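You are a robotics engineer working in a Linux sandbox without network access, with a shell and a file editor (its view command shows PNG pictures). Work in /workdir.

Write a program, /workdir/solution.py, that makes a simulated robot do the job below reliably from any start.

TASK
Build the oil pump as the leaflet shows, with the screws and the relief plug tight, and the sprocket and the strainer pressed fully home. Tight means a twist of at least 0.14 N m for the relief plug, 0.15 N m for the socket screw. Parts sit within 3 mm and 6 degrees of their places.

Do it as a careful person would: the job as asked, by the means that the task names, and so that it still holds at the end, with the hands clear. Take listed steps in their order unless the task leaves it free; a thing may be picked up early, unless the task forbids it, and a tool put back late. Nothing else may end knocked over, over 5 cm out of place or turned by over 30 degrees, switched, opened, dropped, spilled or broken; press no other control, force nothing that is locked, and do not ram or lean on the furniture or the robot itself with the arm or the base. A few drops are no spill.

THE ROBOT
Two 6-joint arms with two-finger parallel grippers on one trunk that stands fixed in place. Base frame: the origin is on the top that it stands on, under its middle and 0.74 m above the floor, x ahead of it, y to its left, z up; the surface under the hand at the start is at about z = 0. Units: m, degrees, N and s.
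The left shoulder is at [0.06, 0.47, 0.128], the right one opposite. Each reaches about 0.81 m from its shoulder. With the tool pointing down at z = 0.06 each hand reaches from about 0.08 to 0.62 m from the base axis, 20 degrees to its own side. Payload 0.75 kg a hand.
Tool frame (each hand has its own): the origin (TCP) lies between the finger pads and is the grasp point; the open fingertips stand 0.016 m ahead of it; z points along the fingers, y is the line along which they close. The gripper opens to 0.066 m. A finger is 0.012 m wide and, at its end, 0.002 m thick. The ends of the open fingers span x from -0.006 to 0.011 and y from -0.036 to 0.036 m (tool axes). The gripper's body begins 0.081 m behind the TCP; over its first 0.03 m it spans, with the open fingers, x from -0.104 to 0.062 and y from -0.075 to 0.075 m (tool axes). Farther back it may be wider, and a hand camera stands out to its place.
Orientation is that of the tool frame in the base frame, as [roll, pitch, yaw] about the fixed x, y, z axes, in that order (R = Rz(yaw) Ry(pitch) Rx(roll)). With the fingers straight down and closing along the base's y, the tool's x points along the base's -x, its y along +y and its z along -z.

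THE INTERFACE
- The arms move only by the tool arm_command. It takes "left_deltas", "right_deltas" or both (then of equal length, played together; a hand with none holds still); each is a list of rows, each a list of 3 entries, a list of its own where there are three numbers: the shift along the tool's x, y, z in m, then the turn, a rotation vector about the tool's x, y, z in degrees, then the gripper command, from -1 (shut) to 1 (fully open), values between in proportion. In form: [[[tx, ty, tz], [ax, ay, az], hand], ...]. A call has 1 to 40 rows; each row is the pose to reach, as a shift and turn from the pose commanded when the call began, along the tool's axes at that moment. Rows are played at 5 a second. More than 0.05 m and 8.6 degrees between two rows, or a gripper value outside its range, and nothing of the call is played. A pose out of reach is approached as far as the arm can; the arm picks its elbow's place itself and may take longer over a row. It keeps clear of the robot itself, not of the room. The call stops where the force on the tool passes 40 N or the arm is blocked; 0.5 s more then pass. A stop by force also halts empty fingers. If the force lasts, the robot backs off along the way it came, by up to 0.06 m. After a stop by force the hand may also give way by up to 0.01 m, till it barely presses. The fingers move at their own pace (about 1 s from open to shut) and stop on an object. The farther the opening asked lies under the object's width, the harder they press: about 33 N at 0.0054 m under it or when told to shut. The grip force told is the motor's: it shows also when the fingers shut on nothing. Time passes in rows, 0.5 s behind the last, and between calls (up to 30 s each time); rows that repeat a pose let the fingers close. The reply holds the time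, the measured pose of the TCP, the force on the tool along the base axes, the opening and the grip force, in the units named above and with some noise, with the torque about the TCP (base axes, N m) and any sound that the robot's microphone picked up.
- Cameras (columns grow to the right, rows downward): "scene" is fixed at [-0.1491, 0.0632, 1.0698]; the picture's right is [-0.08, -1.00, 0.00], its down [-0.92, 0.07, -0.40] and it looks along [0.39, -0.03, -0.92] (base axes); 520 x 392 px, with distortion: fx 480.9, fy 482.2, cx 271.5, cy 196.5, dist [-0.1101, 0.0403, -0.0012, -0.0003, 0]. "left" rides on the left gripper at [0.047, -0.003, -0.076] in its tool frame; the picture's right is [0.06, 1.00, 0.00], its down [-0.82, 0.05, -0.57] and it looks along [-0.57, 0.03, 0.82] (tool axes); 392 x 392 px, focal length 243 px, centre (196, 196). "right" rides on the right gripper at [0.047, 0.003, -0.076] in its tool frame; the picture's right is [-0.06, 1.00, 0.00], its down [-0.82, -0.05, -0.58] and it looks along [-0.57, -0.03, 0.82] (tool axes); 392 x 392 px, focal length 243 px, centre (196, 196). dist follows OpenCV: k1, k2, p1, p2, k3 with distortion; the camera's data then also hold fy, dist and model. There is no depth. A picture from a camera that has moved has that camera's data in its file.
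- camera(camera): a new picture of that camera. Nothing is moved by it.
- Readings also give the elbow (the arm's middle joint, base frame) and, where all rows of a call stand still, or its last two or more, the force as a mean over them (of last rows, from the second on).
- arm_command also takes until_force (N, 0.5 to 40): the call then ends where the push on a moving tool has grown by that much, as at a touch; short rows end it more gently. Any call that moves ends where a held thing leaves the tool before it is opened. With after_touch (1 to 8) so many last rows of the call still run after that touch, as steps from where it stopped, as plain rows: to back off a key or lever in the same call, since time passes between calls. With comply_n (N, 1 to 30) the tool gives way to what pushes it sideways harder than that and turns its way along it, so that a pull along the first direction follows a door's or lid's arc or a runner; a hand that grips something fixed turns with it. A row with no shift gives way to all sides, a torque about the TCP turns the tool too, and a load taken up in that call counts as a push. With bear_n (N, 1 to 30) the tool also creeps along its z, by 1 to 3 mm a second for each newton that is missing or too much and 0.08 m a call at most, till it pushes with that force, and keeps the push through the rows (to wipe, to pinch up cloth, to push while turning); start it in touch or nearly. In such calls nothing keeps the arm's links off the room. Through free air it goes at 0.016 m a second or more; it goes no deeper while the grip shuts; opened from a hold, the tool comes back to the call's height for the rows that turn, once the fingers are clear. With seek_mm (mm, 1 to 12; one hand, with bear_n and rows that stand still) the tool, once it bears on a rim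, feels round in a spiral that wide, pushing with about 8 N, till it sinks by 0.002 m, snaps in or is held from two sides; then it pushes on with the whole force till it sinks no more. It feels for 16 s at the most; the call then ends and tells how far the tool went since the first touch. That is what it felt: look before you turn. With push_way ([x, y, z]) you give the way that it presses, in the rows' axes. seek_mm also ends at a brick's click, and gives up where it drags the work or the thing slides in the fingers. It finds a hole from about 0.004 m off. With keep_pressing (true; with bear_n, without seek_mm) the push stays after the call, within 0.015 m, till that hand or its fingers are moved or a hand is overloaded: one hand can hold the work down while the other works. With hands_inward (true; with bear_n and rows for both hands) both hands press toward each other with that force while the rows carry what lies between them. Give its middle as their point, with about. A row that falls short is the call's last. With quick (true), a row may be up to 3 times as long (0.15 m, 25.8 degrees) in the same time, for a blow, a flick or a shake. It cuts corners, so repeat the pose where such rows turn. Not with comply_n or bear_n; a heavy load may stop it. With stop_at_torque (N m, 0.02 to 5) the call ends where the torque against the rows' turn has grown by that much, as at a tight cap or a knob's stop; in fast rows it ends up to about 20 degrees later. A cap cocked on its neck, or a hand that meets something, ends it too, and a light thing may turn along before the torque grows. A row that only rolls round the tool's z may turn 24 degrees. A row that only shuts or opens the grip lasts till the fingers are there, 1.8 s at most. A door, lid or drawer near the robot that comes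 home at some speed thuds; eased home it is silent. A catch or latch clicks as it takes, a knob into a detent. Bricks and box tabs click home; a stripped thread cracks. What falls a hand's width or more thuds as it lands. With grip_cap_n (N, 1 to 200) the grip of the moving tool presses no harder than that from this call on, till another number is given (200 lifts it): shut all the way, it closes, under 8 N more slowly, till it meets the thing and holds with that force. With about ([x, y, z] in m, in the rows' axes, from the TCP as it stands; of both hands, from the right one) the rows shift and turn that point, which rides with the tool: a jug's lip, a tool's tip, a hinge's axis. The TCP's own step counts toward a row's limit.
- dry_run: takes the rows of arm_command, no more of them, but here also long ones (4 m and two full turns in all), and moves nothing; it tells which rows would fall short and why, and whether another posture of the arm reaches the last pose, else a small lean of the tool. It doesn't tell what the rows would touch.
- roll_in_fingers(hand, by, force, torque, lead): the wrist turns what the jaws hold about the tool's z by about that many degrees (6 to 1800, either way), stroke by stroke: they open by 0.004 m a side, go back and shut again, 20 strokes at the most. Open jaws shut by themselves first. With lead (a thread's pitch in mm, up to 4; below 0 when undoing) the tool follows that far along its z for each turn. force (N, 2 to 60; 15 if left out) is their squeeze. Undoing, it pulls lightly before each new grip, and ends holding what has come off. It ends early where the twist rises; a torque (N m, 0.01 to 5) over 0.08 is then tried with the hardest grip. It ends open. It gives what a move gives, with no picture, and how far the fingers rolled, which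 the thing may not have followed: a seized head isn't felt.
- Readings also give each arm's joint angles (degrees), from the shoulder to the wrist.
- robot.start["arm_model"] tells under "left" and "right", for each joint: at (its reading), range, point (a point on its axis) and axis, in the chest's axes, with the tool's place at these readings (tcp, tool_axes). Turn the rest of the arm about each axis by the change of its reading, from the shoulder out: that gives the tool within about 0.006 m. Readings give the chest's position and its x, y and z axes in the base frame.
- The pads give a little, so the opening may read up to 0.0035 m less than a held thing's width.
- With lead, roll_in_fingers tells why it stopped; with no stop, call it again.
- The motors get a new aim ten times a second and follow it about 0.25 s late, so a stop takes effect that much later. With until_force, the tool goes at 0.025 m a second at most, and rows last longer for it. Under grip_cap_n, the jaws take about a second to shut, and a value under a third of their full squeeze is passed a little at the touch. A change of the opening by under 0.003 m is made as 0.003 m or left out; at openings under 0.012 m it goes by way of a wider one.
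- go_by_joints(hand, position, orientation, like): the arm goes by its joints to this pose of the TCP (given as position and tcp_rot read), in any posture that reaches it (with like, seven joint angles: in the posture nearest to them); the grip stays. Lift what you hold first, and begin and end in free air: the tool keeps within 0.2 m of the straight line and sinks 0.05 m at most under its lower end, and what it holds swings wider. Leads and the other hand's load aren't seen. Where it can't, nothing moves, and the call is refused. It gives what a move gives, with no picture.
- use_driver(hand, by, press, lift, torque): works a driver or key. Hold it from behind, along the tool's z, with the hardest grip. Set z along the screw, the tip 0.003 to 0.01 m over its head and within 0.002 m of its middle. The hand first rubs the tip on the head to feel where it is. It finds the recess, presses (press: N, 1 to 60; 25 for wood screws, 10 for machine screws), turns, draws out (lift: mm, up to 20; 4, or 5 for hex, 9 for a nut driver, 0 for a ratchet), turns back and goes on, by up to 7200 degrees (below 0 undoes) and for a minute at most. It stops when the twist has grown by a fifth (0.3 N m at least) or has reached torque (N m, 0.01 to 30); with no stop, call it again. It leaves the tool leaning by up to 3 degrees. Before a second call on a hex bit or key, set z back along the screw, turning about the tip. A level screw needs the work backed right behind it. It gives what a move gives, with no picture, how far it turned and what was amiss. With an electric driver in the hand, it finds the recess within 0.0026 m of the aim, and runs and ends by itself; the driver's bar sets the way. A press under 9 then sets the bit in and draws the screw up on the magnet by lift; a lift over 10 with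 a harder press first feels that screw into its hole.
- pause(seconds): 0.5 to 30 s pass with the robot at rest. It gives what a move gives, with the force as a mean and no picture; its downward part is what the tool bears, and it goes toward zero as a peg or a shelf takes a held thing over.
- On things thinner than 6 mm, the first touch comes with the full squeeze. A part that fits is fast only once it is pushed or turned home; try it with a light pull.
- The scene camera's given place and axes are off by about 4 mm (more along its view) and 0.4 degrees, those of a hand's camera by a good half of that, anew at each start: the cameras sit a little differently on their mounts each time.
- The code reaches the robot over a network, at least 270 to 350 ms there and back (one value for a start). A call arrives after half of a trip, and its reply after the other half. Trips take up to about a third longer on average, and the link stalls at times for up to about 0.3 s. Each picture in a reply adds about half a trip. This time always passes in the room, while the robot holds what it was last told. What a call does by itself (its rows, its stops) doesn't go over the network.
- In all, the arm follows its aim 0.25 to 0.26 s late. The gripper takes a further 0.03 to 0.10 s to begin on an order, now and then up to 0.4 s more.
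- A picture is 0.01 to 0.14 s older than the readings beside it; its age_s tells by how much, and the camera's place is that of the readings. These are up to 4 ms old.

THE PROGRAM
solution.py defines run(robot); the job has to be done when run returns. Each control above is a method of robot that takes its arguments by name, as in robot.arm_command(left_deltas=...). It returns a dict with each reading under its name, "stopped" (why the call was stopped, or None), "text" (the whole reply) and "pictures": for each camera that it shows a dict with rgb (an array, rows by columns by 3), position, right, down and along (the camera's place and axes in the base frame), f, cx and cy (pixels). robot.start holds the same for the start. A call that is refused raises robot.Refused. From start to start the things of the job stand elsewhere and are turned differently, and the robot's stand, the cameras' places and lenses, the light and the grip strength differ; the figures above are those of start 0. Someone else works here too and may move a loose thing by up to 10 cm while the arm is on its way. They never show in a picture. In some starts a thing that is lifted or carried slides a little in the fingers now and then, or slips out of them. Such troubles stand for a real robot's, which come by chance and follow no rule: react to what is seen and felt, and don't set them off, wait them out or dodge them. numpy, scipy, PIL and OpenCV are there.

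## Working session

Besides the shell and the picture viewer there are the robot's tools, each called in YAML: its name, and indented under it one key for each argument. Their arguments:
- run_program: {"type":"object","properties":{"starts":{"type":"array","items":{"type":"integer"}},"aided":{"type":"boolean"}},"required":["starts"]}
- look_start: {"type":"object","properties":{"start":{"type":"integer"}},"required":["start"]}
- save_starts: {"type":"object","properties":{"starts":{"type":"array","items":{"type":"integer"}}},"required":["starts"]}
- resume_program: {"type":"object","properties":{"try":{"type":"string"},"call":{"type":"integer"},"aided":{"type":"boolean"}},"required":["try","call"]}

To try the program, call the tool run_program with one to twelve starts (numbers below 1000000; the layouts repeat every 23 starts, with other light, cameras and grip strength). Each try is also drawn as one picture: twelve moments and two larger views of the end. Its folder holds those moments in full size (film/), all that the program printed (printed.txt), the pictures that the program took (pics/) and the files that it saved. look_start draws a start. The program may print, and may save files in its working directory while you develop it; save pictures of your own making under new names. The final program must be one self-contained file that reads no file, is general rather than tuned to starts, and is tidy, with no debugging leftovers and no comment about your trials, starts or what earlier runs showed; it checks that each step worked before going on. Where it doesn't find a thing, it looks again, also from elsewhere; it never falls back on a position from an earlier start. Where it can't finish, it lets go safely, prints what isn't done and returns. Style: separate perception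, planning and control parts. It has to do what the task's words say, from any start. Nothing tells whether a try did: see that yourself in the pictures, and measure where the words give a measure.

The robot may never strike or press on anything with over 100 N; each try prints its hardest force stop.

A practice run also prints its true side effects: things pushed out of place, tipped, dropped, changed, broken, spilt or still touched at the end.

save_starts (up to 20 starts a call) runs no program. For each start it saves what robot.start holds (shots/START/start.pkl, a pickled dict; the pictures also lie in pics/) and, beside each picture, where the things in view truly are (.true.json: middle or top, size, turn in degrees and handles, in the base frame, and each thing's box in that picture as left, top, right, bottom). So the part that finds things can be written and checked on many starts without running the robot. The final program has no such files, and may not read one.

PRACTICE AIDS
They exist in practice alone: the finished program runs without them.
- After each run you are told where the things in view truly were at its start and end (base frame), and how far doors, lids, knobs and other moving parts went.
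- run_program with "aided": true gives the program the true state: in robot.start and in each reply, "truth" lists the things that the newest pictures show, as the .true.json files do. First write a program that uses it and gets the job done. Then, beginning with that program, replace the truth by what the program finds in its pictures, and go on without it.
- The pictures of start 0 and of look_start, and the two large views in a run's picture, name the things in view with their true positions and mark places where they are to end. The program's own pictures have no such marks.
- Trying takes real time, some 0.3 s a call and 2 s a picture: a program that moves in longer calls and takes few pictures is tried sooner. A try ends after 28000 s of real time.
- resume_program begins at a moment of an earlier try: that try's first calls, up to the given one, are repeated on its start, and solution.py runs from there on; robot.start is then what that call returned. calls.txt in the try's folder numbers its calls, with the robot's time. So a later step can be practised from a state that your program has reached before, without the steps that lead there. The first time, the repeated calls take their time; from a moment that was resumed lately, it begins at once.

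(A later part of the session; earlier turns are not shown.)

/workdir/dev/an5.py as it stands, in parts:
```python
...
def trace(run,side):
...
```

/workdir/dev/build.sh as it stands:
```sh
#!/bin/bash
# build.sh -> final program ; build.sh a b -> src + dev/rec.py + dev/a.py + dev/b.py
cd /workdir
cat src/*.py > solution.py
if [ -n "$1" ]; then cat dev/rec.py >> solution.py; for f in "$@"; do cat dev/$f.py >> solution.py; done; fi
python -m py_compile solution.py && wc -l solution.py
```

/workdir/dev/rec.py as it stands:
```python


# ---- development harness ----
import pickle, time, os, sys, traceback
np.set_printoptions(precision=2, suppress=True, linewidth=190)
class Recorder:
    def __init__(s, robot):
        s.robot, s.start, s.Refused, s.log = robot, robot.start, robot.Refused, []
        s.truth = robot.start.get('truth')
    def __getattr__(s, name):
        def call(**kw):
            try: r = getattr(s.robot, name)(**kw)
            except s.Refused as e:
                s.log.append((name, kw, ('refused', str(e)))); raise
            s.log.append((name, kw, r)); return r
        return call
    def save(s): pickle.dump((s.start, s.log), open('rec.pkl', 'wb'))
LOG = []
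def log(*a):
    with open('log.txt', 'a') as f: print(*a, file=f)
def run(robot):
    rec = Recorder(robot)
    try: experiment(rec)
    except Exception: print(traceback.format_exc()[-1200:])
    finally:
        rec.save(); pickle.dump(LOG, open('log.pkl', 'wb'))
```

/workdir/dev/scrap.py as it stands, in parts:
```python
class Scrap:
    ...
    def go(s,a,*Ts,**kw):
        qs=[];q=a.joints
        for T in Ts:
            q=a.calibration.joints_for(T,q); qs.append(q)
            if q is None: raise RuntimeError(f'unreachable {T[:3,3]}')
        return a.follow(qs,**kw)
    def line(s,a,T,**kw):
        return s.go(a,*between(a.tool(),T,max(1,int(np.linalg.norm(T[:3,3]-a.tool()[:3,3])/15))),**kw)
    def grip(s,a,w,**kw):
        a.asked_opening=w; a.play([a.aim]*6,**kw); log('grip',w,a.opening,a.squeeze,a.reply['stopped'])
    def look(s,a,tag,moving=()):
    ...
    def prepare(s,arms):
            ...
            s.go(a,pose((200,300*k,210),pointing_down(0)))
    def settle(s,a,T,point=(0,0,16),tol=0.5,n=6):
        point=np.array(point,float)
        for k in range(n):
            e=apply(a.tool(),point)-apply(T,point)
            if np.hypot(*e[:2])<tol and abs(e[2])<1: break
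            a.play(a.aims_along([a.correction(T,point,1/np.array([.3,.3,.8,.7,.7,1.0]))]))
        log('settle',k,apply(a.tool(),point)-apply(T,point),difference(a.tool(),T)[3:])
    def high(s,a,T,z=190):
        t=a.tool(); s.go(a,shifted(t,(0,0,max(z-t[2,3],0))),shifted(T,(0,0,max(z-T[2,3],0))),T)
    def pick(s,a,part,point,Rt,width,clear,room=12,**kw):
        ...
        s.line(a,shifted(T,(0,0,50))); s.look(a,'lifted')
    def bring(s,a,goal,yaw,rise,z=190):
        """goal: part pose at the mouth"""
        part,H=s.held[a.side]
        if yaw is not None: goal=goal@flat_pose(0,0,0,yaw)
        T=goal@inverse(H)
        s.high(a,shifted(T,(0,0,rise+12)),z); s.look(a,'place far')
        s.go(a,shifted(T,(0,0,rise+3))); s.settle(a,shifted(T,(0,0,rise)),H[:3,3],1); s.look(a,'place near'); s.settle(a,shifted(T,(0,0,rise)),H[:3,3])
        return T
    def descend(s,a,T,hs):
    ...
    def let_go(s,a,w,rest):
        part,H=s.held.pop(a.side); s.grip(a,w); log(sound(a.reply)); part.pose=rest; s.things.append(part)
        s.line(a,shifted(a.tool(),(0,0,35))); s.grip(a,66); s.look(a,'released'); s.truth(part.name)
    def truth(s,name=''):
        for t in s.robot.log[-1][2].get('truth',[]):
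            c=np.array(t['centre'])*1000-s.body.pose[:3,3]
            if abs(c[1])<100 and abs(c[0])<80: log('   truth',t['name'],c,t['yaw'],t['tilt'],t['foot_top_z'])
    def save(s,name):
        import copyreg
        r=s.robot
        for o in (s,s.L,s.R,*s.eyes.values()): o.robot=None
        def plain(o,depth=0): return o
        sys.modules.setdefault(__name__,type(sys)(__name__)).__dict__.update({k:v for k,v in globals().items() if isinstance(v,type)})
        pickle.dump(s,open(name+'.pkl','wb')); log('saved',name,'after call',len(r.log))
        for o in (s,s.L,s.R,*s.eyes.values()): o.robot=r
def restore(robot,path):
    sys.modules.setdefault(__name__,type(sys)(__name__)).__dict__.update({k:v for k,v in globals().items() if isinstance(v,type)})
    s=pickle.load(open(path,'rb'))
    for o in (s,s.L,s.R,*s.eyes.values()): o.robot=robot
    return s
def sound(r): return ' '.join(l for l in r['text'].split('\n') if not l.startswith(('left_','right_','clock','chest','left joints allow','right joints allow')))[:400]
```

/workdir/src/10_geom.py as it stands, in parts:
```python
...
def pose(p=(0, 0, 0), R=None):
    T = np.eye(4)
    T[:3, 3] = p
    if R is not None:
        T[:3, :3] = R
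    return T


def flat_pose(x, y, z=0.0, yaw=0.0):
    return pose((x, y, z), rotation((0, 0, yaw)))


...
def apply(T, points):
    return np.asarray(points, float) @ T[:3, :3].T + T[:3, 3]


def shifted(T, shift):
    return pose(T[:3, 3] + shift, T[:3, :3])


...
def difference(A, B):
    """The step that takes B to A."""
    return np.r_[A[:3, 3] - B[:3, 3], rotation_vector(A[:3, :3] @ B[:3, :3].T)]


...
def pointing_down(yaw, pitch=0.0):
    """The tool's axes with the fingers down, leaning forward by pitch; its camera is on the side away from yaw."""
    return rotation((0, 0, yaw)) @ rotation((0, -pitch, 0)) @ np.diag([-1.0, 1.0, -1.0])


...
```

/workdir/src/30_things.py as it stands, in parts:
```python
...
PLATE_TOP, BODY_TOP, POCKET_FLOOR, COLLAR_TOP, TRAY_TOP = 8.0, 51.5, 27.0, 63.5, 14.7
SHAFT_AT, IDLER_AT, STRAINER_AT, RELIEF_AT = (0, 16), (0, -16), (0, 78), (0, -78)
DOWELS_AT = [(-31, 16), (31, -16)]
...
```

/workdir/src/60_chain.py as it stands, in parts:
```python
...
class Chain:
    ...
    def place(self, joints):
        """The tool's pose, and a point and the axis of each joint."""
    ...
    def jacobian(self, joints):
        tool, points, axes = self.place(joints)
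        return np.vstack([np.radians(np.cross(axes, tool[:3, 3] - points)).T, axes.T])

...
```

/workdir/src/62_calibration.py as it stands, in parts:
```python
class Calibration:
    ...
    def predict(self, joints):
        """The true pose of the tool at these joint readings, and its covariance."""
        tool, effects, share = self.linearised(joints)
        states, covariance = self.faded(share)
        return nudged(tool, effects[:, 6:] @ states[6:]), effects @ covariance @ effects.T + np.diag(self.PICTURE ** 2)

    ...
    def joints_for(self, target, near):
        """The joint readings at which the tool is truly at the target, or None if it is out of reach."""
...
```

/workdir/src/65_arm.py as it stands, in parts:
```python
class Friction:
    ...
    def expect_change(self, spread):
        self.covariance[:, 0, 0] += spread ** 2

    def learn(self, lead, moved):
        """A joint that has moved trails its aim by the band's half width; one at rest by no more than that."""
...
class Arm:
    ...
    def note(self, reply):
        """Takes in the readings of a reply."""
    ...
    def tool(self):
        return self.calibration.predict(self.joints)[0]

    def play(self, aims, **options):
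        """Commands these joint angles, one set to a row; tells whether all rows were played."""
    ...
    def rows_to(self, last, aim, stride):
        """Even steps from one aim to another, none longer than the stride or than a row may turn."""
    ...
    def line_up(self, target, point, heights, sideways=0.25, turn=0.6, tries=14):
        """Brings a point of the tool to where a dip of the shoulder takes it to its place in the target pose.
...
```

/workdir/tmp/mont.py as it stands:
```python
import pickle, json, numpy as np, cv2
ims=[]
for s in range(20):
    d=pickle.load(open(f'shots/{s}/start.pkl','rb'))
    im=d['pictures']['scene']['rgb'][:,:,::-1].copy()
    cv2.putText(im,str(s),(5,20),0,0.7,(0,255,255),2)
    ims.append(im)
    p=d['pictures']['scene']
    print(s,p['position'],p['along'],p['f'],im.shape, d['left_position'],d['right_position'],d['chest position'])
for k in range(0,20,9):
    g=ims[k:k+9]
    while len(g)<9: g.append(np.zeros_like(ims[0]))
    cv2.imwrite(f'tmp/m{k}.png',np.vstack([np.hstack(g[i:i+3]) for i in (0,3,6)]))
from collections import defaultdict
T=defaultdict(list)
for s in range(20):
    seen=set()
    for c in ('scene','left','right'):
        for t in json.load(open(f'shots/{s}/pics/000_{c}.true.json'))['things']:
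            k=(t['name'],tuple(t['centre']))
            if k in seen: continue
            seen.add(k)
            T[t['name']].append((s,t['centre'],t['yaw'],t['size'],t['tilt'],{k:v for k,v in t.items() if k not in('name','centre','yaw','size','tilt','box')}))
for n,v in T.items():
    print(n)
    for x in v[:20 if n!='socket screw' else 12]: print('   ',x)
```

```bash
cd /workdir && cat dev/exp8.py dev/exp9.py dev/exp10.py dev/see.py dev/an5.py dev/lib.py && ls runs start0/pics
```

```text
def experiment(robot):
    s=Scrap(robot); L=s.L; s.prepare([L]); B=s.body.pose
    pin=s.P['pin']
    s.pick(L,pin,(0,0,27),pointing_down(0),12,10)
    T=s.bring(L,B@flat_pose(*IDLER_AT,POCKET_FLOOR,-90),-60,2)
    s.save('a')
    s.descend(L,T,[0,-2,-4,-6,-8,-10,-13,-16,-19]); s.look(L,'in'); s.truth()
    s.let_go(L,17,B@flat_pose(*IDLER_AT,POCKET_FLOOR-13))
    s.save('b')
    s.pick(L,s.P['drive'],(0,0,72),pointing_down(-30),12,20)
    T=s.bring(L,B@flat_pose(*SHAFT_AT,BODY_TOP-13,-90),-30,2,z=210)
    s.descend(L,T,[0,-2,-5,-8,-11,-13,-15,-18,-21,-24,-27,-30]); s.look(L,'in'); s.truth()
    s.let_go(L,24,B@flat_pose(*SHAFT_AT,POCKET_FLOOR-13,-120))
    s.save('c')
def experiment(robot):
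    s=restore(robot,'/workdir/runs/011_start10/c.pkl'); L=s.L; R=s.R; B=s.body.pose
    d=s.P['drive']; d.information=information_of([.3,.3,.3,.3,.3,10]); s.look(L,'phase',[d]); d.information=None
    g=Thing('idler',idler_gear_shape(),flat_pose(250,490,0,-119),[2,2,.05,.05,.05,5])
    s.pick(L,g,(3.2,0,17),pointing_down(1),38,8)
    phase=20-yaw_of(d.pose); H=s.held['left'][1]
    goal=min((B@flat_pose(*IDLER_AT,BODY_TOP,phase+40*k) for k in range(9)),key=lambda G:abs(wrapped(yaw_of(G@inverse(H)@pose(R=pointing_down(0)))+75)))
    T=s.bring(L,goal,None,2)
    s.descend(L,T,[0,-2,-4,-6,-9,-12,-15,-18]); s.look(L,'in'); s.truth()
    s.let_go(L,46,shifted(goal,(0,0,-24.5)))
    for k in (0,1):
        s.pick(L,s.P[f'dowel{k}'],(0,0,17),pointing_down(0),8,8)
        T=s.bring(L,B@flat_pose(*DOWELS_AT[k],BODY_TOP,-90),0,2)
        s.descend(L,T,[0,-2,-4,-6,-8,-10,-13,-16,-19]); s.look(L,'in'); s.truth()
        s.let_go(L,15,B@flat_pose(*DOWELS_AT[k],BODY_TOP-14))
    s.high(L,pose((200,300,230),pointing_down(0)))
    s.save('d')
    s.prepare([R])
    for n,w,h in (('piston',14,15),('spring',12,14)):
        s.pick(R,s.P[n],(0,0,h),pointing_down(0,20),w,8,grip_cap_n=8 if n=='spring' else 200)
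        T=s.bring(R,B@flat_pose(*RELIEF_AT,COLLAR_TOP,-90),60,2)
        s.descend(R,T,[0,-2,-4,-6,-8,-10,-12,-14]); s.look(R,'in'); s.truth()
        s.let_go(R,w+8,B@flat_pose(*RELIEF_AT,COLLAR_TOP-30))
    s.save('e')
def experiment(robot):
    rng=np.random.default_rng(int(abs(robot.start['left_position'][0])*1e4))
    s=Scrap(robot); s.prepare([s.L,s.R]); B=s.body.pose[:3,3]
    for a,base,Rt in ((s.L,B+(0,0,110),pointing_down(-60)),(s.R,B+(0,-40,120),pointing_down(65,20))):
        s.go(a,pose(base+(0,0,60),Rt)); point=np.array([0,0,40.])
        for trial in range(8):
            T=pose(base+rng.uniform(-1,1,3)*(25,25,5),Rt)
            s.go(a,shifted(T,(0,0,30))); s.go(a,shifted(T,(0,0,14))); s.go(a,shifted(T,(0,0,3)))
            def lat():
                m=apply(a.tool(),point)-apply(T,point); return np.r_[(m-a.dip_way(point)[0]*m[2])[:2],m[2]]
            e0=lat(); n=len(robot.log); r=a.line_up(T,point,(1.2,3.5)); n=len(robot.log)-n; e1=lat()
            a.note(robot.pause(seconds=1)); e2=lat(); a.dip(point,e2[2]+4.5); e3=lat(); a.dip(point,e3[2]-2); e4=lat()
            log(a.side,n,e0,e1,e2,e3,e4)
        log(a.friction.centre,a.friction.band)
        s.grip(a,0); T=pose(B+(-30,-5 if a is s.L else -30,BODY_TOP)-Rt[:,2]*16,Rt); tip=np.array([0,0,16.])
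        s.go(a,shifted(T,(0,0,20))); s.look(a,'x'); s.go(a,shifted(T,(0,0,3))); a.line_up(T,tip,(1.2,3.5),0.6); a.dip(tip,7)
        for F in (5,10,10,20,20,30,30,35,35,0):
            ok=a.bear(np.array([0,0,-F]),tip)
            J=a.chain.jacobian(a.joints); tau=J.T@np.r_[a.force*0.0573,a.torque]
            log('F',F,apply(a.tool(),tip)-apply(T,tip),difference(a.tool(),T)[3:],a.force,'lead',a.aim-a.joints-a.friction.centre,'tau',tau,'' if ok else sound(a.reply))
            if not ok: break
        s.go(a,shifted(T,(0,0,30))); log(a.aim-a.joints); s.go(a,shifted(T,(0,0,100)))
        s.go(a,pose((200,350 if a is s.L else -350,250),pointing_down(0)))
exec(open('dev/lib.py').read())
def shape_of(n):
    return dict(body=body_shape,lt=lambda:tray_shape(55),rt=lambda:tray_shape(56),drive=drive_gear_shape,idler=idler_gear_shape).get(n,globals().get(n.rstrip('0123')+'_shape'))()
L=pickle.load(open(glob.glob(f'runs/{sys.argv[1]}*/log.pkl')[0],'rb'))
if len(sys.argv)==2: print([(i,x[0]) for i,x in enumerate(L)]); sys.exit()
ims=[];lab=[]
for a in sys.argv[2:]:
    i=int(a.rstrip('r')); tag,side,r,cam,M,op,th,held=L[i]; v=View(r['pictures'][side]); v.free=1-v.silhouette(fingers_shape(op),inverse(M),1)
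    im=overlay(v,cam,[] or [Thing(n,shape_of(n),T) for n,T in th+held],scale=2) if a[-1]!='r' else cv2.resize(v.rgb.astype(np.uint8),None,fx=2,fy=2,interpolation=cv2.INTER_CUBIC)
    ims.append(im[20:500,150:650]); lab.append(f'{i} {tag}')
mont(ims,'tmp/a.png',3,1,lab)
exec(open('dev/lib.py').read())
def trace(run,side):
    st,rec=pickle.load(open(f'runs/{run}/rec.pkl','rb'))
    class Rb: start=st
    a=Arm(Rb,side); C=a.chain.place(a.aim)[0]; aim=a.aim; out=[]
    for i,(name,kw,r) in enumerate(rec):
        if name=='camera' or isinstance(r,tuple): continue
        rows=kw.get(side+'_deltas'); aims=[]
        if rows:
            for row in rows: aim=a.chain.solve(C@pose(np.array(row[0])*1000,rotation(row[1])),aim); aims.append(aim)
            C=a.chain.place(aim)[0]
        elif name!='pause': continue
        q0=a.joints; a.note(r); tau=a.chain.jacobian(a.joints).T@np.r_[a.force*0.0573,a.torque]
        out.append((i,name,np.array(aims) if aims else aim[None],q0,a.joints,tau,r['clock']))
    return out
if __name__=='__main__':
    o=trace(sys.argv[1],sys.argv[2]); a,b=map(int,sys.argv[3:5])
    for i,name,aims,q0,q1,tau,t in o[a:b]: print(i,name[:3],len(aims),'push',aims[-min(2,len(aims))]-q0,'got',q1-q0,'lead',aims[-1]-q1,'tau',-tau)
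import sys, pickle, glob, time, json, os; sys.path.insert(0,'/workdir/dev')
from mont import *
for f in sorted(glob.glob('/workdir/src/*.py')): exec(compile(open(f).read(),f,'exec'))
np.set_printoptions(precision=2,suppress=True,linewidth=190)
from scipy.spatial.transform import Rotation as Rot
def told_tool(r,side): return pose(np.array(r[side+'_position'])*1000,Rot.from_euler('xyz',r[side+'_tcp_rot'],degrees=True).as_matrix())
def overlay(view,camera,things,blockers=(),scale=2,mask=True):
    im=cv2.resize(view.rgb.astype(np.uint8),None,fx=scale,fy=scale,interpolation=cv2.INTER_CUBIC)
    if mask:
        cs,_=cv2.findContours(cv2.resize(view.free,None,fx=scale,fy=scale,interpolation=0),cv2.RETR_LIST,cv2.CHAIN_APPROX_SIMPLE); cv2.drawContours(im,cs,-1,(0,200,255),1)
    for t,e in zip(things,visible_edges(view,camera,things,blockers)):
        if not len(e): continue
        px,nr=view.place_edges(e,inverse(camera)@t.pose); off,c=view.find_edges(e,px,nr,2)
        for p,g in zip(px,(c>7)&(np.abs(off)<0.8)):
            cv2.circle(im,tuple(int(v) for v in ((p+0.5)*scale-0.5)*16),14,(0,255,0) if g else (255,0,255),-1,cv2.LINE_AA,4)
    return im
runs:
002_start1
003_start10
004_start10
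005_start10
006_start10
007_start10
008_start3
008_start5
008_start7
009_start10
009_start3
010_start1
010_start10
011_start10
012_start10
013_start10
013_start3

start0/pics:
000_left.json
000_left.png
000_right.json
000_right.png
000_scene.json
000_scene.png
```

View /workdir/start0/pics/000_scene.png

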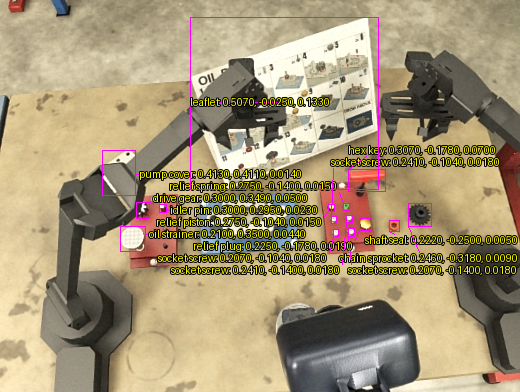

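```bash
cd /workdir && python - <<'E'
s=open('dev/scrap.py').read()
a=s.index("    def settle(");b=s.index("    def high(")
s=s[:a]+'''    def settle(s,a,T,point=(0,0,16),tol=0.5,n=6,h=(-0.7,0.7)):
        point=np.array(point,float); k=len(s.robot.log); a.line_up(T,point,h,tol,tries=n)
        log('settle',len(s.robot.log)-k,apply(a.tool(),point)-apply(T,point),difference(a.tool(),T)[3:])
    def sync(s,a,T):
        q=a.calibration.joints_for(T,a.joints); C=a.chain.place(q)[0]
        from scipy.spatial.transform import Rotation as Rot
        a.note(s.robot.go_by_joints(hand=a.side,position=(C[:3,3]/1000).tolist(),orientation=Rot.from_matrix(C[:3,:3]).as_euler('xyz',degrees=True).tolist()))
        a.aim=q; log('sync lead',a.aim-a.joints,'centre',a.friction.centre,sound(a.reply))
    def tau(s,a): return -a.chain.jacobian(a.joints).T@np.r_[a.force*0.0573,a.torque]
    def seek(s,a,T,force=10,mm=3,n=2,**kw):
        t0=a.reply['clock']; way=a.tool()[:3,:3].T@[0,0,-1]
        if way[2]<0.99: kw['push_way']=way.tolist()
        if mm: kw['seek_mm']=mm
        a.play([a.aim]*n,bear_n=force,**kw); H=s.held[a.side][1] if a.side in s.held else np.eye(4)
        log(len(s.robot.log),'seek',round(a.reply['clock']-t0,1),difference(a.tool()@H,T@H),a.force,a.opening,'tau',s.tau(a),'\\n    ',sound(a.reply))
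        s.resync(a)
    def resync(s,a):
        a.aim=a.joints+a.friction.centre+s.tau(a)/np.array([0.75,4.6,4,0.18,0.65,0.18])*0; a.friction.expect_change(1.0)
'''+s[b:]
s=s.replace("s.settle(a,shifted(T,(0,0,rise)),H[:3,3])\n","s.settle(a,shifted(T,(0,0,rise)),H[:3,3],tol)\n").replace("def bring(s,a,goal,yaw,rise,z=190):","def bring(s,a,goal,yaw,rise,z=190,tol=0.4):").replace("[:400]","[:700]")
open('dev/scrap.py','w').write(s)
E
cat > dev/exp11.py <<'E'
def experiment(robot):
    s=Scrap(robot); L=s.L; R=s.R; s.prepare([L,R]); B=s.body.pose
    s.sync(R,pose((200,-300,220),pointing_down(0))); s.sync(L,pose((200,300,220),pointing_down(0)))
    s.save('a')
    s.pick(L,s.P['pin'],(0,0,29),pointing_down(0),12,10)
    T=s.bring(L,B@flat_pose(IDLER_AT[0]+1.5,IDLER_AT[1],POCKET_FLOOR,-90),-60,2)
    s.seek(L,T); s.look(L,'in'); s.truth()
    s.let_go(L,17,B@flat_pose(*IDLER_AT,POCKET_FLOOR-13))
    s.sync(L,shifted(L.tool(),(0,0,60)))
    for k,off in ((0,(0,1.5)),(1,(-1,0))):
        s.pick(L,s.P[f'dowel{k}'],(0,0,18),pointing_down(0),8,8)
        T=s.bring(L,B@flat_pose(*np.add(DOWELS_AT[k],off),BODY_TOP,-90),0,2)
        s.seek(L,T); s.look(L,'in'); s.truth()
        s.let_go(L,15,B@flat_pose(*DOWELS_AT[k],BODY_TOP-14))
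        s.sync(L,shifted(L.tool(),(0,0,60)))
    s.high(L,pose((200,300,230),pointing_down(0)))
    s.save('b')
E
dev/build.sh scrap exp11
```

```text
1055 solution.py
```

run_program:
  starts: [10]
  aided: true

```text
start 10: the program ran to its end; ended at 230 s after 133 calls; force stops 0; side effects: none; picture: runs/014_start10/film.png
truly, at the start (base frame, m): idler pin middle [0.3, 0.295, 0.023], turned -90.0 degrees; drive gear middle [0.3, 0.349, 0.05], turned -90.0 degrees; idler gear middle [0.25, 0.49, 0.012], turned -119.0 degrees; relief piston middle [0.275, -0.104, 0.015], turned -90.0 degrees; relief spring middle [0.275, -0.14, 0.015], turned -90.0 degrees; pump cover middle [0.359, 0.479, 0.014], turned -105.0 degrees; shaft seal middle [0.049, -0.214, 0.005], turned -100.0 degrees; relief plug middle [0.225, -0.178, 0.019], turned -90.0 degrees; chain sprocket middle [0.368, -0.254, 0.009], turned -99.0 degrees; oil strainer middle [0.21, 0.35, 0.044], turned -90.0 degrees; socket screw middle [0.207, -0.14, 0.018], turned -90.0 degrees; socket screw middle [0.207, -0.104, 0.018], turned -90.0 degrees; socket screw middle [0.241, -0.14, 0.018], turned -90.0 degrees; socket screw middle [0.241, -0.104, 0.018], turned -90.0 degrees; hex key middle [0.307, -0.178, 0.07], turned -90.0 degrees; leaflet middle [0.526, 0.022, 0.133], turned -91.0 degrees
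truly, at the end (base frame, m): idler pin middle [0.255, 0.079, 0.033], turned -150.0 degrees; drive gear middle [0.3, 0.349, 0.05], turned -90.0 degrees; idler gear middle [0.25, 0.49, 0.012], turned -119.0 degrees; relief piston middle [0.275, -0.104, 0.015], turned -90.0 degrees; relief spring middle [0.275, -0.14, 0.015], turned -90.0 degrees; pump cover middle [0.359, 0.479, 0.014], turned -105.0 degrees; shaft seal middle [0.049, -0.214, 0.005], turned -100.0 degrees; dowel middle [0.286, 0.078, 0.058], turned -90.0 degrees; dowel middle [0.224, 0.111, 0.054], turned -89.0 degrees; relief plug middle [0.225, -0.178, 0.019], turned -90.0 degrees; chain sprocket middle [0.368, -0.254, 0.009], turned -99.0 degrees; oil strainer middle [0.21, 0.35, 0.044], turned -90.0 degrees; socket screw middle [0.207, -0.14, 0.018], turned -90.0 degrees; socket screw middle [0.207, -0.104, 0.018], turned -90.0 degrees; socket screw middle [0.241, -0.14, 0.018], turned -90.0 degrees; socket screw middle [0.241, -0.104, 0.018], turned -90.0 degrees
```

```bash
cd /workdir && cut -c1-900 runs/014_start10/log.txt | grep -v -e '^lift' -e 'look' | tail -60
```

```text
grip 25 25.4 0.1 None
grip 66 65.5 0.2 None
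grip 66 65.9 0.0 None
grip 25 24.8 0.1 None
grip 66 65.9 0.1 None
sync lead [ 0.08  0.27 -1.04  0.07  0.44  0.32] centre [ 0.04 -0.29  0.37  0.27 -0.    0.09] 
sync lead [ 0.32 -0.06 -0.93  0.04  0.29  0.17] centre [ 0.32  0.6  -0.49  0.02  0.52  0.25] 
saved a after call 28
grip 24 23.900000000000002 0.0 None
settle 3 [ 0.06 -0.12  0.01] [ 0.26 -0.25  0.29]
settle 1 [-0.33  0.37 -0.19] [0.36 0.05 0.11]
grip 0 10.5 32.9 None
in hand [-0.51 -0.01 44.64]
settle 1 [ 0.05  0.08 -0.14] [ 0.11 -0.23  0.07]
settle 1 [-0.3   0.2  -0.01] [ 0.15 -0.16  0.04]
52 seek 3.1 [ -0.87  -1.57 -12.9   -0.48  -0.39  -0.06] [ 0.3 -1.  -1.4] 10.5 tau [-0.1  -0.39  0.11  0.05  0.36  0.02] 
     the left tool went since the first touch: [-0.0005, 0.0, -0.0128] stopped in row 2 (left hand): it sank and bears again, or is held from two sides; the commanded pose is now the measured one
   truth idler pin [  0. -17.  33.] -150.0 2 [0.014, 0.052]
grip 17 17.4 0.0 None

grip 66 65.9 0.1 None
   truth idler pin [  0. -16.  33.] -150.0 0 [0.014, 0.051]
sync lead [-0.07 -1.62 -0.98  0.07  0.35 -0.19] centre [ 0.28 -1.12 -0.33 -0.15 -0.22  0.25] 
grip 20 19.5 0.0 None
settle 3 [0.36 0.44 0.48] [-0.08 -0.28  0.05]
settle 3 [-0.21  0.04  0.5 ] [-0.24 -0.    0.22]
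grip 0 6.3 32.4 None
in hand [ 0.02  0.32 34.32]
settle 6 [-0.29  0.04 -0.87] [ 0.41  0.46 -0.07]
settle 3 [-0.18  0.13 -0.63] [ 0.42  0.44 -0.06]
91 seek 18.0 [ -0.17  -1.25 -11.29  -0.43   0.3    0.41] [-5.7  8.3 10.1] 6.5 tau [-0.6   3.46 -0.59 -0.26 -1.96 -0.02] 
     the left tool went since the first touch: [-0.0003, 0.0, -0.0082]
   truth idler pin [  0. -16.  33.] -150.0 0 [0.014, 0.051]
   truth dowel [-31.  16.  54.] -89.0 2 [0.041, 0.066]
grip 15 14.5 0.1 None

grip 66 65.69999999999999 0.1 None
   truth idler pin [  0. -16.  33.] -150.0 0 [0.014, 0.051]
   truth dowel [-31.  16.  54.] -89.0 2 [0.041, 0.066]
sync lead [ 0.03 -1.41 -1.01  0.04  0.48 -0.13] centre [-0.07 -1.89 -0.32  0.1  -0.19  0.49] 
grip 20 19.900000000000002 0.0 None
settle 3 [ 0.73 -0.27  0.36] [ 0.19 -0.21  0.24]
settle 1 [0.59 0.09 0.61] [ 0.29 -0.1   0.43]
grip 0 6.3 32.7 None
in hand [ 0.68  0.42 34.57]
settle 1 [-0.18 -0.03  0.57] [0.05 0.18 0.19]
settle 6 [ 0.2   0.21 -1.16] [0.37 0.07 0.47]
126 seek 8.4 [ 0.22  0.2  -5.78 -0.26 -0.51  0.47] [-0.3  1.7 -1.2] 6.3 tau [ 0.23 -0.51 -0.71  0.22 -0.21  0.04] 
     the left tool went since the first touch: [-0.001, 0.0012, -0.0063] stopped in row 2 (left hand): it sank and bears again, or is held from two sides; the commanded pose is now the measured one
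   truth idler pin [  0. -16.  33.] -150.0 0 [0.014, 0.051]
   truth dowel [ 31. -17.  58.] -90.0 4 [0.046, 0.07]
   truth dowel [-31.  16.  54.] -89.0 2 [0.041, 0.066]
grip 15 15.299999999999999 0.1 None

grip 66 65.9 0.2 None
   truth idler pin [  0. -16.  33.] -150.0 0 [0.014, 0.051]
   truth dowel [ 31. -17.  58.] -90.0 4 [0.046, 0.07]
   truth dowel [-31.  16.  54.] -89.0 2 [0.041, 0.066]
sync lead [ 0.01 -1.85 -0.72  0.03  0.18 -0.21] centre [ 0.07 -0.89 -0.97 -0.    0.38  0.23] 
saved b after call 133
```

```bash
cd /workdir && cat > dev/an6.py <<'E'
exec(open('dev/an5.py').read().split("if __name__")[0])
for run,side in (('013_start10','left'),('013_start10','right'),('013_start3','left'),('013_start3','right')):
    o=trace(run,side)
    lead=np.array([a[-1]-q1 for i,n,a,q0,q1,t,c in o])[:-14]; tau=-np.array([t for i,n,a,q0,q1,t,c in o])[:-14]
    print(run,side,len(o))
    res=[]
    for j in range(6):
        A=np.c_[lead[:,j],np.ones(len(lead))]; c=np.linalg.lstsq(A,tau[:,j],rcond=None)[0]; r=tau[:,j]-A@c
        res.append((c[0],-c[1]/c[0],r.std()/c[0],lead[:,j].std()))
    print(np.array(res).T)
E
python dev/an6.py
```

```text
013_start10 left 144
[[ 0.64  2.6   3.17  0.21  0.74  0.  ]
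 [-0.01  0.07 -0.2   0.22 -0.16  0.27]
 [ 0.37  0.42  0.32  0.61  0.67  5.42]
 [ 0.12  0.48  0.33  0.15  0.19  0.16]]
013_start10 right 134
[[ 0.35  0.36  0.88 -0.03  0.28  0.02]
 [-0.13 -0.97  0.37  0.64 -1.    0.18]
 [ 0.81  2.23  1.49 -4.21  3.01  1.53]
 [ 0.11  0.48  0.39  0.16  0.36  0.18]]
013_start3 left 121
[[ 0.08  3.17  3.63  0.17  1.27  0.01]
 [ 0.14  0.2  -0.3   0.29  0.09 -0.03]
 [ 3.11  0.4   0.35  0.71  0.5   2.31]
 [ 0.25  0.53  0.42  0.2   0.25  0.34]]
013_start3 right 163
[[ 0.19  1.18  1.6   0.02  0.66  0.01]
 [-0.18 -0.29  0.29  0.58  0.02  0.19]
 [ 1.34  0.69  0.9   3.57  1.28  3.15]
 [ 0.13  0.45  0.31  0.18  0.28  0.23]]
```

```bash
cd /workdir && python - <<'E'
import pickle
st,rec=pickle.load(open('runs/014_start10/rec.pkl','rb'))
print(rec[90][2]['text']); print(rec[27][2]['text']); print([k for k in rec[90][2]])
E
```

```text
clock: 159.2
left_position: [0.2262, 0.1198, 0.0727]
left_tcp_rot: [179.0, -1.7, -178.3]
left_ft_force: [-5.7, 8.3, 10.1]
left_mean force: [-0.19, 1.77, 9.97]
left_torque: [-0.06, -0.08, 0.02]
left_opening: 0.0065
left_finger_force: 33.0
left_joint angles: [64.0, 13.0, 0.0, 103.7, 1.3, 65.0, 65.1]
left_elbow: [0.115, 0.357, 0.407]
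right_position: [0.1927, -0.2967, 0.2156]
right_tcp_rot: [177.7, -2.5, 178.7]
right_ft_force: [-0.7, 0.7, -1.0]
right_mean force: [0.0, -0.05, -0.02]
right_torque: [0.0, 0.0, 0.02]
right_opening: 0.0659
right_finger_force: 0.1
right_joint angles: [49.3, -26.9, 0.0, 118.4, 3.5, 88.4, 50.6]
right_elbow: [0.006, -0.5332, 0.422]
left joints allow a turn about the tool's z of: [240.0, -110.0]
the left tool went since the first touch: [-0.0003, 0.0, -0.0082]
chest position: [-0.0002, 0.0001, 0.1279]
chest axes: [[1.0, 0.0, 0.0001], [0.0, 1.0, 0.0], [-0.0001, 0.0, 1.0]]
clock: 48.0
left_position: [0.1983, 0.3072, 0.2137]
left_tcp_rot: [178.4, -2.3, -179.2]
left_ft_force: [-2.2, 3.0, -3.5]
left_torque: [-0.13, -0.16, 0.01]
left_opening: 0.0655
left_finger_force: 0.1
left_joint angles: [49.0, -25.8, 0.0, 117.8, 0.8, 90.7, 49.7]
left_elbow: [0.01, 0.5282, 0.4241]
right_position: [0.1926, -0.2978, 0.2142]
right_tcp_rot: [177.7, -2.4, 178.7]
right_ft_force: [-2.2, -1.5, -3.1]
right_torque: [0.14, -0.18, -0.02]
right_opening: 0.0659
right_finger_force: 0.0
right_joint angles: [49.4, -27.1, 0.0, 118.8, 3.4, 88.2, 50.5]
right_elbow: [0.005, -0.5339, 0.4221]
chest position: [-0.0002, 0.0001, 0.1279]
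chest axes: [[1.0, 0.0, 0.0], [0.0, 1.0, 0.0], [0.0, 0.0, 1.0]]
['stopped', 'text', 'clock', 'left_position', 'left_tcp_rot', 'left_ft_force', 'left_mean force', 'left_torque', 'left_opening', 'left_finger_force', 'left_joint angles', 'left_elbow', 'right_position', 'right_tcp_rot', 'right_ft_force', 'right_mean force', 'right_torque', 'right_opening', 'right_finger_force', 'right_joint angles', 'right_elbow', "left joints allow a turn about the tool's z of", 'the left tool went since the first touch', 'chest position', 'chest axes', 'truth', 'pictures']
```

```bash
cd /workdir && python - <<'E'
s=open('dev/scrap.py').read()
a=s.index("    def resync(");b=s.index("    def high(")
s=s[:a]+'''    def resync(s,a):
        a.aim=a.joints+(0 if 'now the measured one' in a.reply['text'] else a.friction.centre); a.friction.expect_change(0.7)
    def lift(s,a,h):
        q=a.calibration.joints_for(shifted(a.tool(),(0,0,h)),a.joints); q0=a.joints
        a.play(a.rows_to(a.aim,a.aim+q-q0,10)+[a.aim+q-q0]); a.friction.learn(a.aim-a.joints,a.joints-q0); log('lifted by',difference(a.tool(),a.calibration.predict(q0)[0]),'centre',a.friction.centre)
'''+s[b:]
s=s.replace("s.line(a,shifted(a.tool(),(0,0,35))); s.grip(a,66)","s.lift(a,35); s.grip(a,66)")
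s=s.replace("'tau',s.tau(a),","'mean',a.reply.get(a.side+'_mean force'),")
s=s.replace("a.aim=q; log('sync lead'","a.aim=q; a.friction.expect_change(1); a.friction.learn(a.aim-a.joints,a.joints-q0); log('sync lead'").replace("q=a.calibration.joints_for(T,a.joints); C=","q0=a.joints; q=a.calibration.joints_for(T,a.joints); C=")
open('dev/scrap.py','w').write(s)
E
cat > dev/exp12.py <<'E'
def experiment(robot):
    s=restore(robot,'/workdir/runs/014_start10/b.pkl'); L=s.L; R=s.R; B=s.body.pose
    s.grip(L,0)
    for k,top in ((0,66),(1,70)):
        T=pose(apply(B,(*DOWELS_AT[k],top+16)),pointing_down(0))
        s.high(L,shifted(T,(0,0,20)),150); s.look(L,'x'); s.line(L,shifted(T,(0,0,3))); s.settle(L,shifted(T,(0,0,2)))
        for F in (5,10,20,30):
            s.seek(L,T,F,0,8); s.look(L,'pressed'); s.truth()
        s.lift(L,30)
    s.high(L,pose((200,300,230),pointing_down(0))); s.grip(L,66)
    s.save('c')
E
dev/build.sh scrap exp12
```

```text
1052 solution.py
```

resume_program:
  try: "runs/014_start10"
  call: 133
  aided: true

```text
start 10: the program ran to its end; ended at 284 s after 33 calls; force stops 0; side effects: none; picture: runs/015_start10/film.png
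truly, at the start (base frame, m): idler pin middle [0.3, 0.295, 0.023], turned -90.0 degrees; drive gear middle [0.3, 0.349, 0.05], turned -90.0 degrees; idler gear middle [0.25, 0.49, 0.012], turned -119.0 degrees; relief piston middle [0.275, -0.104, 0.015], turned -90.0 degrees; relief spring middle [0.275, -0.14, 0.015], turned -90.0 degrees; pump cover middle [0.359, 0.479, 0.014], turned -105.0 degrees; shaft seal middle [0.049, -0.214, 0.005], turned -100.0 degrees; relief plug middle [0.225, -0.178, 0.019], turned -90.0 degrees; chain sprocket middle [0.368, -0.254, 0.009], turned -99.0 degrees; oil strainer middle [0.21, 0.35, 0.044], turned -90.0 degrees; socket screw middle [0.207, -0.14, 0.018], turned -90.0 degrees; socket screw middle [0.207, -0.104, 0.018], turned -90.0 degrees; socket screw middle [0.241, -0.14, 0.018], turned -90.0 degrees; socket screw middle [0.241, -0.104, 0.018], turned -90.0 degrees; hex key middle [0.307, -0.178, 0.07], turned -90.0 degrees; leaflet middle [0.526, 0.022, 0.133], turned -91.0 degrees
truly, at the end (base frame, m): idler pin middle [0.255, 0.079, 0.033], turned -150.0 degrees; drive gear middle [0.3, 0.349, 0.05], turned -90.0 degrees; idler gear middle [0.25, 0.49, 0.012], turned -119.0 degrees; relief piston middle [0.275, -0.104, 0.015], turned -90.0 degrees; relief spring middle [0.275, -0.14, 0.015], turned -90.0 degrees; pump cover middle [0.359, 0.479, 0.014], turned -105.0 degrees; shaft seal middle [0.049, -0.214, 0.005], turned -100.0 degrees; dowel middle [0.286, 0.079, 0.055], turned -89.0 degrees; relief plug middle [0.225, -0.178, 0.019], turned -90.0 degrees; chain sprocket middle [0.368, -0.254, 0.009], turned -99.0 degrees; oil strainer middle [0.21, 0.35, 0.044], turned -90.0 degrees; socket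 screw middle [0.207, -0.14, 0.018], turned -90.0 degrees; socket screw middle [0.207, -0.104, 0.018], turned -90.0 degrees; socket screw middle [0.241, -0.14, 0.018], turned -90.0 degrees; socket screw middle [0.241, -0.104, 0.018], turned -90.0 degrees; hex key middle [0.307, -0.178, 0.07], turned -90.0 degrees
```

```bash
cd /workdir && cut -c1-400 runs/015_start10/log.txt | grep -v -e 'idler pin' -e 'look' | tail -60
```

```text
grip 0 0.0 24.8 None
settle 6 [0.7  1.35 0.68] [ 0.02  0.71 -0.15]
11 seek 2.4 [ 3.05 -1.59 -0.2  -0.99  0.2  -0.04] [ 1.4 -1.7  8.8] 0.0 mean [0.45, -0.65, 6.23] 
     
   truth dowel [-31.  16.  53.] -90.0 3 [0.041, 0.066]
13 seek 2.8 [ 3.2  -1.55 -0.06 -1.04  0.15 -0.03] [ 0.3 -1.2 11.3] 0.0 mean [0.55, -0.81, 11.87] 
     
   truth dowel [-31.  16.  53.] -90.0 3 [0.041, 0.065]
15 seek 2.9 [ 3.37 -1.38 -0.2  -1.64 -0.12 -0.03] [-1.4  4.4 20.6] 0.0 mean [-1.3, 4.14, 20.78] 
     
   truth dowel [-31.  16.  53.] -90.0 3 [0.041, 0.065]
17 seek 2.9 [ 3.43 -1.43 -0.22 -1.93 -0.28 -0.2 ] [-4.1 10.1 31. ] 0.0 mean [-4.0, 9.03, 31.58] 
     
   truth dowel [-31.  16.  53.] -89.0 3 [0.041, 0.065]
lifted by [-2.01  4.12  5.12  2.08  1.07  0.29] centre [-0.29 -2.65 -1.9  -0.    1.71 -0.23]
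settle 0 [-0.16 -0.17  0.09] [0.25 0.28 0.17]
23 seek 2.4 [ 0.9  -1.76  0.15 -0.25 -0.02  0.17] [ 1.3 -0.9  7.5] 0.0 mean [1.44, -0.91, 7.85] 
     
   truth dowel [ 31. -17.  57.] -90.0 5 [0.045, 0.07]
25 seek 3.0 [ 0.85 -1.84 -0.03 -0.38 -0.05  0.07] [ 2.1 -0.1 11.8] 0.0 mean [1.58, -0.79, 11.94] 
     
   truth dowel [ 31. -17.  57.] -90.0 5 [0.045, 0.07]
27 seek 2.8 [ 0.84 -1.37 -0.51 -0.91 -0.44 -0.04] [-0.4  2.5 20.6] 0.0 mean [0.12, 1.93, 20.16] 
     
   truth dowel [ 31. -17.  57.] -90.0 5 [0.045, 0.069]
29 seek 2.9 [ 0.97 -1.09 -1.38 -1.17 -0.62 -0.07] [-2.8  7.1 30.4] 0.0 mean [-2.16, 6.86, 31.13] 
     
   truth dowel [ 31. -17.  56.] -90.0 4 [0.044, 0.068]
lifted by [-4.68  4.26  3.32  2.14  1.33 -0.14] centre [-0.29 -4.31 -3.6  -0.    3.02 -0.41]
grip 66 65.69999999999999 0.1 None
saved c after call 33
```

```bash
cd /workdir && cat > dev/exp13.py <<'E'
def experiment(robot):
    s=restore(robot,'/workdir/runs/014_start10/b.pkl'); L=s.L; R=s.R; B=s.body.pose
    for k,top in ((0,66),(1,70)):
        s.grip(L,18)
        T=pose(apply(B,(*DOWELS_AT[k],top+16-7)),pointing_down(0))
        s.high(L,shifted(T,(0,0,25)),150); s.look(L,'x'); s.line(L,shifted(T,(0,0,3))); s.settle(L,T)
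        s.grip(L,0); s.look(L,'g'); s.truth()
        s.grip(L,18); s.look(L,'o'); s.truth()
        s.grip(L,0)
        for h in (1,2,3,4):
            s.go(L,shifted(T,(0,0,h)),free=False); log('up',h,difference(L.tool(),T),L.force,L.reply.get('left_mean force'))
        s.look(L,'up'); s.truth()
        s.grip(L,18); s.look(L,'o'); s.truth()
        s.lift(L,30)
E
dev/build.sh scrap exp13
```

```text
1055 solution.py
```

resume_program:
  try: "runs/014_start10"
  call: 133
  aided: true

```text
start 10: the program ran to its end; ended at 294 s after 43 calls; force stops 0; side effects: none; picture: runs/016_start10/film.png
truly, at the start (base frame, m): idler pin middle [0.3, 0.295, 0.023], turned -90.0 degrees; drive gear middle [0.3, 0.349, 0.05], turned -90.0 degrees; idler gear middle [0.25, 0.49, 0.012], turned -119.0 degrees; relief piston middle [0.275, -0.104, 0.015], turned -90.0 degrees; relief spring middle [0.275, -0.14, 0.015], turned -90.0 degrees; pump cover middle [0.359, 0.479, 0.014], turned -105.0 degrees; shaft seal middle [0.049, -0.214, 0.005], turned -100.0 degrees; relief plug middle [0.225, -0.178, 0.019], turned -90.0 degrees; chain sprocket middle [0.368, -0.254, 0.009], turned -99.0 degrees; oil strainer middle [0.21, 0.35, 0.044], turned -90.0 degrees; socket screw middle [0.207, -0.14, 0.018], turned -90.0 degrees; socket screw middle [0.207, -0.104, 0.018], turned -90.0 degrees; socket screw middle [0.241, -0.14, 0.018], turned -90.0 degrees; socket screw middle [0.241, -0.104, 0.018], turned -90.0 degrees; hex key middle [0.307, -0.178, 0.07], turned -90.0 degrees; leaflet middle [0.526, 0.022, 0.133], turned -91.0 degrees
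truly, at the end (base frame, m): idler pin middle [0.255, 0.079, 0.033], turned -150.0 degrees; drive gear middle [0.3, 0.349, 0.05], turned -90.0 degrees; idler gear middle [0.25, 0.49, 0.012], turned -119.0 degrees; relief piston middle [0.275, -0.104, 0.015], turned -90.0 degrees; relief spring middle [0.275, -0.14, 0.015], turned -90.0 degrees; pump cover middle [0.359, 0.479, 0.014], turned -105.0 degrees; shaft seal middle [0.049, -0.214, 0.005], turned -100.0 degrees; dowel middle [0.285, 0.079, 0.06], turned -89.0 degrees; dowel middle [0.224, 0.111, 0.054], turned -89.0 degrees; relief plug middle [0.225, -0.178, 0.019], turned -90.0 degrees; chain sprocket middle [0.368, -0.254, 0.009], turned -99.0 degrees; oil strainer middle [0.21, 0.35, 0.044], turned -90.0 degrees; socket screw middle [0.207, -0.14, 0.018], turned -90.0 degrees; socket screw middle [0.207, -0.104, 0.018], turned -90.0 degrees; socket screw middle [0.241, -0.14, 0.018], turned -90.0 degrees; socket screw middle [0.241, -0.104, 0.018], turned -90.0 degrees
```

```bash
cd /workdir && cut -c1-400 runs/016_start10/log.txt | grep -v -e 'idler pin' | tail -60
```

```text
grip 18 18.1 0.1 None
3 look x (0.87, 363, array([-0.2 , -0.13,  0.1 , -0.06, -0.01,  0.01]))
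settle 6 [1.73 0.82 0.65] [0.05 1.1  0.23]
grip 0 6.3 33.4 None
12 look g (0.92, 252, array([ 0.28,  0.06,  0.  ,  0.06, -0.06,  0.02]))
   truth dowel [ 31. -17.  58.] -90.0 4 [0.046, 0.07]
   truth dowel [-31.  16.  54.] -90.0 2 [0.041, 0.066]
grip 18 18.5 0.0 None
14 look o (0.87, 276, array([ 0.05, -0.04, -0.03,  0.04, -0.01,  0.  ]))
   truth dowel [ 31. -17.  58.] -90.0 4 [0.046, 0.07]
   truth dowel [-31.  16.  54.] -90.0 2 [0.041, 0.066]
grip 0 6.3 33.2 None
up 1 [ 2.1   0.71  0.94  0.04 -0.19  0.06] [ 3.8 -7.6  0.5] None
up 2 [ 2.    0.82  1.02  0.01 -0.03  0.17] [  0.9   0.1 -10.6] None
up 3 [ 2.2   0.63  1.23  0.02 -0.03  0.18] [  0.4   0.  -11.5] None
up 4 [ 2.21  0.74  1.32  0.09 -0.01  0.18] [  1.6   0.1 -11.2] None
20 look up (0.92, 252, array([-0.14,  0.02,  0.09,  0.01,  0.02,  0.  ]))
   truth dowel [ 31. -17.  58.] -90.0 4 [0.046, 0.07]
   truth dowel [-31.  16.  54.] -89.0 2 [0.042, 0.066]
grip 18 18.5 0.1 None
22 look o (0.82, 260, array([-0.08, -0.01, -0.01,  0.01,  0.03, -0.02]))
   truth dowel [ 31. -17.  58.] -90.0 4 [0.046, 0.07]
   truth dowel [-31.  16.  54.] -89.0 2 [0.042, 0.066]
lifted by [-1.72  0.56 32.48  0.04  0.02  0.26] centre [-0.29 -0.85 -0.54 -0.    0.1  -0.39]
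grip 18 18.5 0.1 None
26 look x (0.87, 335, array([ 0.08, -0.12, -0.33, -0.03, -0.  , -0.04]))
settle 3 [-0.19  0.26 -0.57] [-0.09  0.39 -0.25]
grip 0 6.5 32.8 None
32 look g (0.82, 192, array([-0.1 ,  0.4 ,  0.16, -0.  ,  0.02, -0.  ]))
   truth dowel [ 31. -16.  58.] -90.0 4 [0.046, 0.07]
   truth dowel [-31.  16.  54.] -89.0 2 [0.042, 0.066]
grip 18 17.6 0.1 None
34 look o (0.78, 197, array([-0.06, -0.15, -0.03, -0.03,  0.01, -0.  ]))
   truth dowel [ 31. -16.  58.] -90.0 4 [0.046, 0.07]
   truth dowel [-31.  16.  54.] -89.0 2 [0.042, 0.066]
grip 0 6.5 33.2 None
up 1 [-0.32  0.16 -0.13  0.18 -0.12 -0.26] [-1.1  1.1 -4.8] None
up 2 [-0.19  0.29  0.04 -0.    0.31 -0.06] [-1.   0.7 -4.7] None
up 3 [-0.01  0.19  0.36  0.14  0.08 -0.06] [-1.1  2.4 -3.8] None
up 4 [-0.4   0.29  1.55  0.25  0.12 -0.08] [ 0.3 -0.1 -4.4] None
40 look up (0.85, 210, array([-0.08,  0.02, -0.07,  0.  ,  0.01, -0.  ]))
   truth dowel [ 30. -16.  60.] -89.0 4 [0.048, 0.072]
   truth dowel [-31.  16.  54.] -89.0 2 [0.042, 0.066]
grip 18 18.5 0.1 None
42 look o (0.81, 215, array([ 0.08,  0.11,  0.13,  0.  , -0.  ,  0.  ]))
   truth dowel [ 30. -16.  60.] -89.0 4 [0.048, 0.072]
   truth dowel [-31.  16.  54.] -89.0 2 [0.042, 0.066]
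lifted by [ 0.47  0.41 28.73  0.11  0.09  0.05] centre [-0.2  -0.87 -0.62 -0.    0.16 -0.32]
```

```bash
cd /workdir && python -c "
from PIL import Image; import glob
for f in sorted(glob.glob('tmp/lf*.png')): print(f, Image.open(f).size)
"; ls runs/002_start1/pics runs/003_start10/pics | head -50; cat dev/mont.py
```

```text
tmp/lf0.png (1893, 1110)
tmp/lf1.png (1893, 1110)
tmp/lf2.png (1893, 1110)
runs/002_start1/pics:
000_left.json
000_left.png
000_right.json
000_right.png
000_scene.json
000_scene.png

runs/003_start10/pics:
000_left.json
000_left.png
000_right.json
000_right.png
000_scene.json
000_scene.png
003_left.json
003_left.png
006_left.json
006_left.png
008_left.json
008_left.png
011_left.json
011_left.png
013_left.json
013_left.png
015_left.json
015_left.png
018_left.json
018_left.png
020_left.json
020_left.png
022_left.json
022_left.png
026_right.json
026_right.png
029_right.json
029_right.png
031_right.json
031_right.png
034_right.json
034_right.png
036_right.json
036_right.png
038_right.json
038_right.png
041_scene.json
041_scene.png
import cv2, numpy as np
def mont(ims, path, cols=3, scale=1.0, labels=None):
    out=[]
    for i,im in enumerate(ims):
        im=np.ascontiguousarray(im[:,:,::-1]) if im.ndim==3 else cv2.cvtColor(im,cv2.COLOR_GRAY2BGR)
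        if scale!=1: im=cv2.resize(im,None,fx=scale,fy=scale,interpolation=cv2.INTER_CUBIC if scale>1 else cv2.INTER_AREA)
        cv2.putText(im,str(labels[i] if labels else i),(4,16),0,0.55,(0,255,255),1,cv2.LINE_AA)
        out.append(im)
    H=max(o.shape[0] for o in out); W=max(o.shape[1] for o in out)
    out=[cv2.copyMakeBorder(o,0,H-o.shape[0],0,W-o.shape[1],cv2.BORDER_CONSTANT) for o in out]
    while len(out)%cols: out.append(np.zeros_like(out[0]))
    cv2.imwrite(path,np.vstack([np.hstack(out[i:i+cols]) for i in range(0,len(out),cols)]))
def plot(series, w=460, h=300, title=''):
    """series: list of (x,y) ; returns rgb"""
    im=np.full((h,w,3),255,np.uint8)
    X=np.concatenate([np.ravel(s[0]) for s in series]); Y=np.concatenate([np.ravel(s[1]) for s in series])
    x0,x1,y0,y1=X.min(),X.max()+1e-9,Y.min(),Y.max()+1e-9
    f=lambda x,y:(int(45+(x-x0)/(x1-x0)*(w-55)),int(h-20-(y-y0)/(y1-y0)*(h-45)))
    for k in np.linspace(0,1,5):
        y=y0+k*(y1-y0); cv2.line(im,f(x0,y),f(x1,y),(225,225,225)); cv2.putText(im,'%.2f'%y,(0,f(x0,y)[1]),0,0.38,(0,0,0),1,cv2.LINE_AA)
        x=x0+k*(x1-x0); cv2.putText(im,'%.1f'%x,(f(x,y0)[0]-18,h-4),0,0.38,(0,0,0),1,cv2.LINE_AA)
    C=[(200,0,0),(0,0,220),(0,150,0),(200,120,0),(150,0,150),(0,150,150),(0,0,0)]
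    for i,(x,y) in enumerate(series):
        P=[f(a,b) for a,b in zip(x,y)]
        for a,b in zip(P,P[1:]): cv2.line(im,a,b,C[i%7],1,cv2.LINE_AA)
        for a in P: cv2.circle(im,a,2,C[i%7],-1)
    cv2.putText(im,title,(60,14),0,0.45,(0,0,0),1,cv2.LINE_AA)
    return im
```

```bash
cd /workdir && python dev/see.py 016 && python dev/see.py 016 0r 2r 4 5r 7r 9
```

```text
[(0, 'x'), (1, 'g'), (2, 'o'), (3, 'up'), (4, 'o'), (5, 'x'), (6, 'g'), (7, 'o'), (8, 'up'), (9, 'o')]
```

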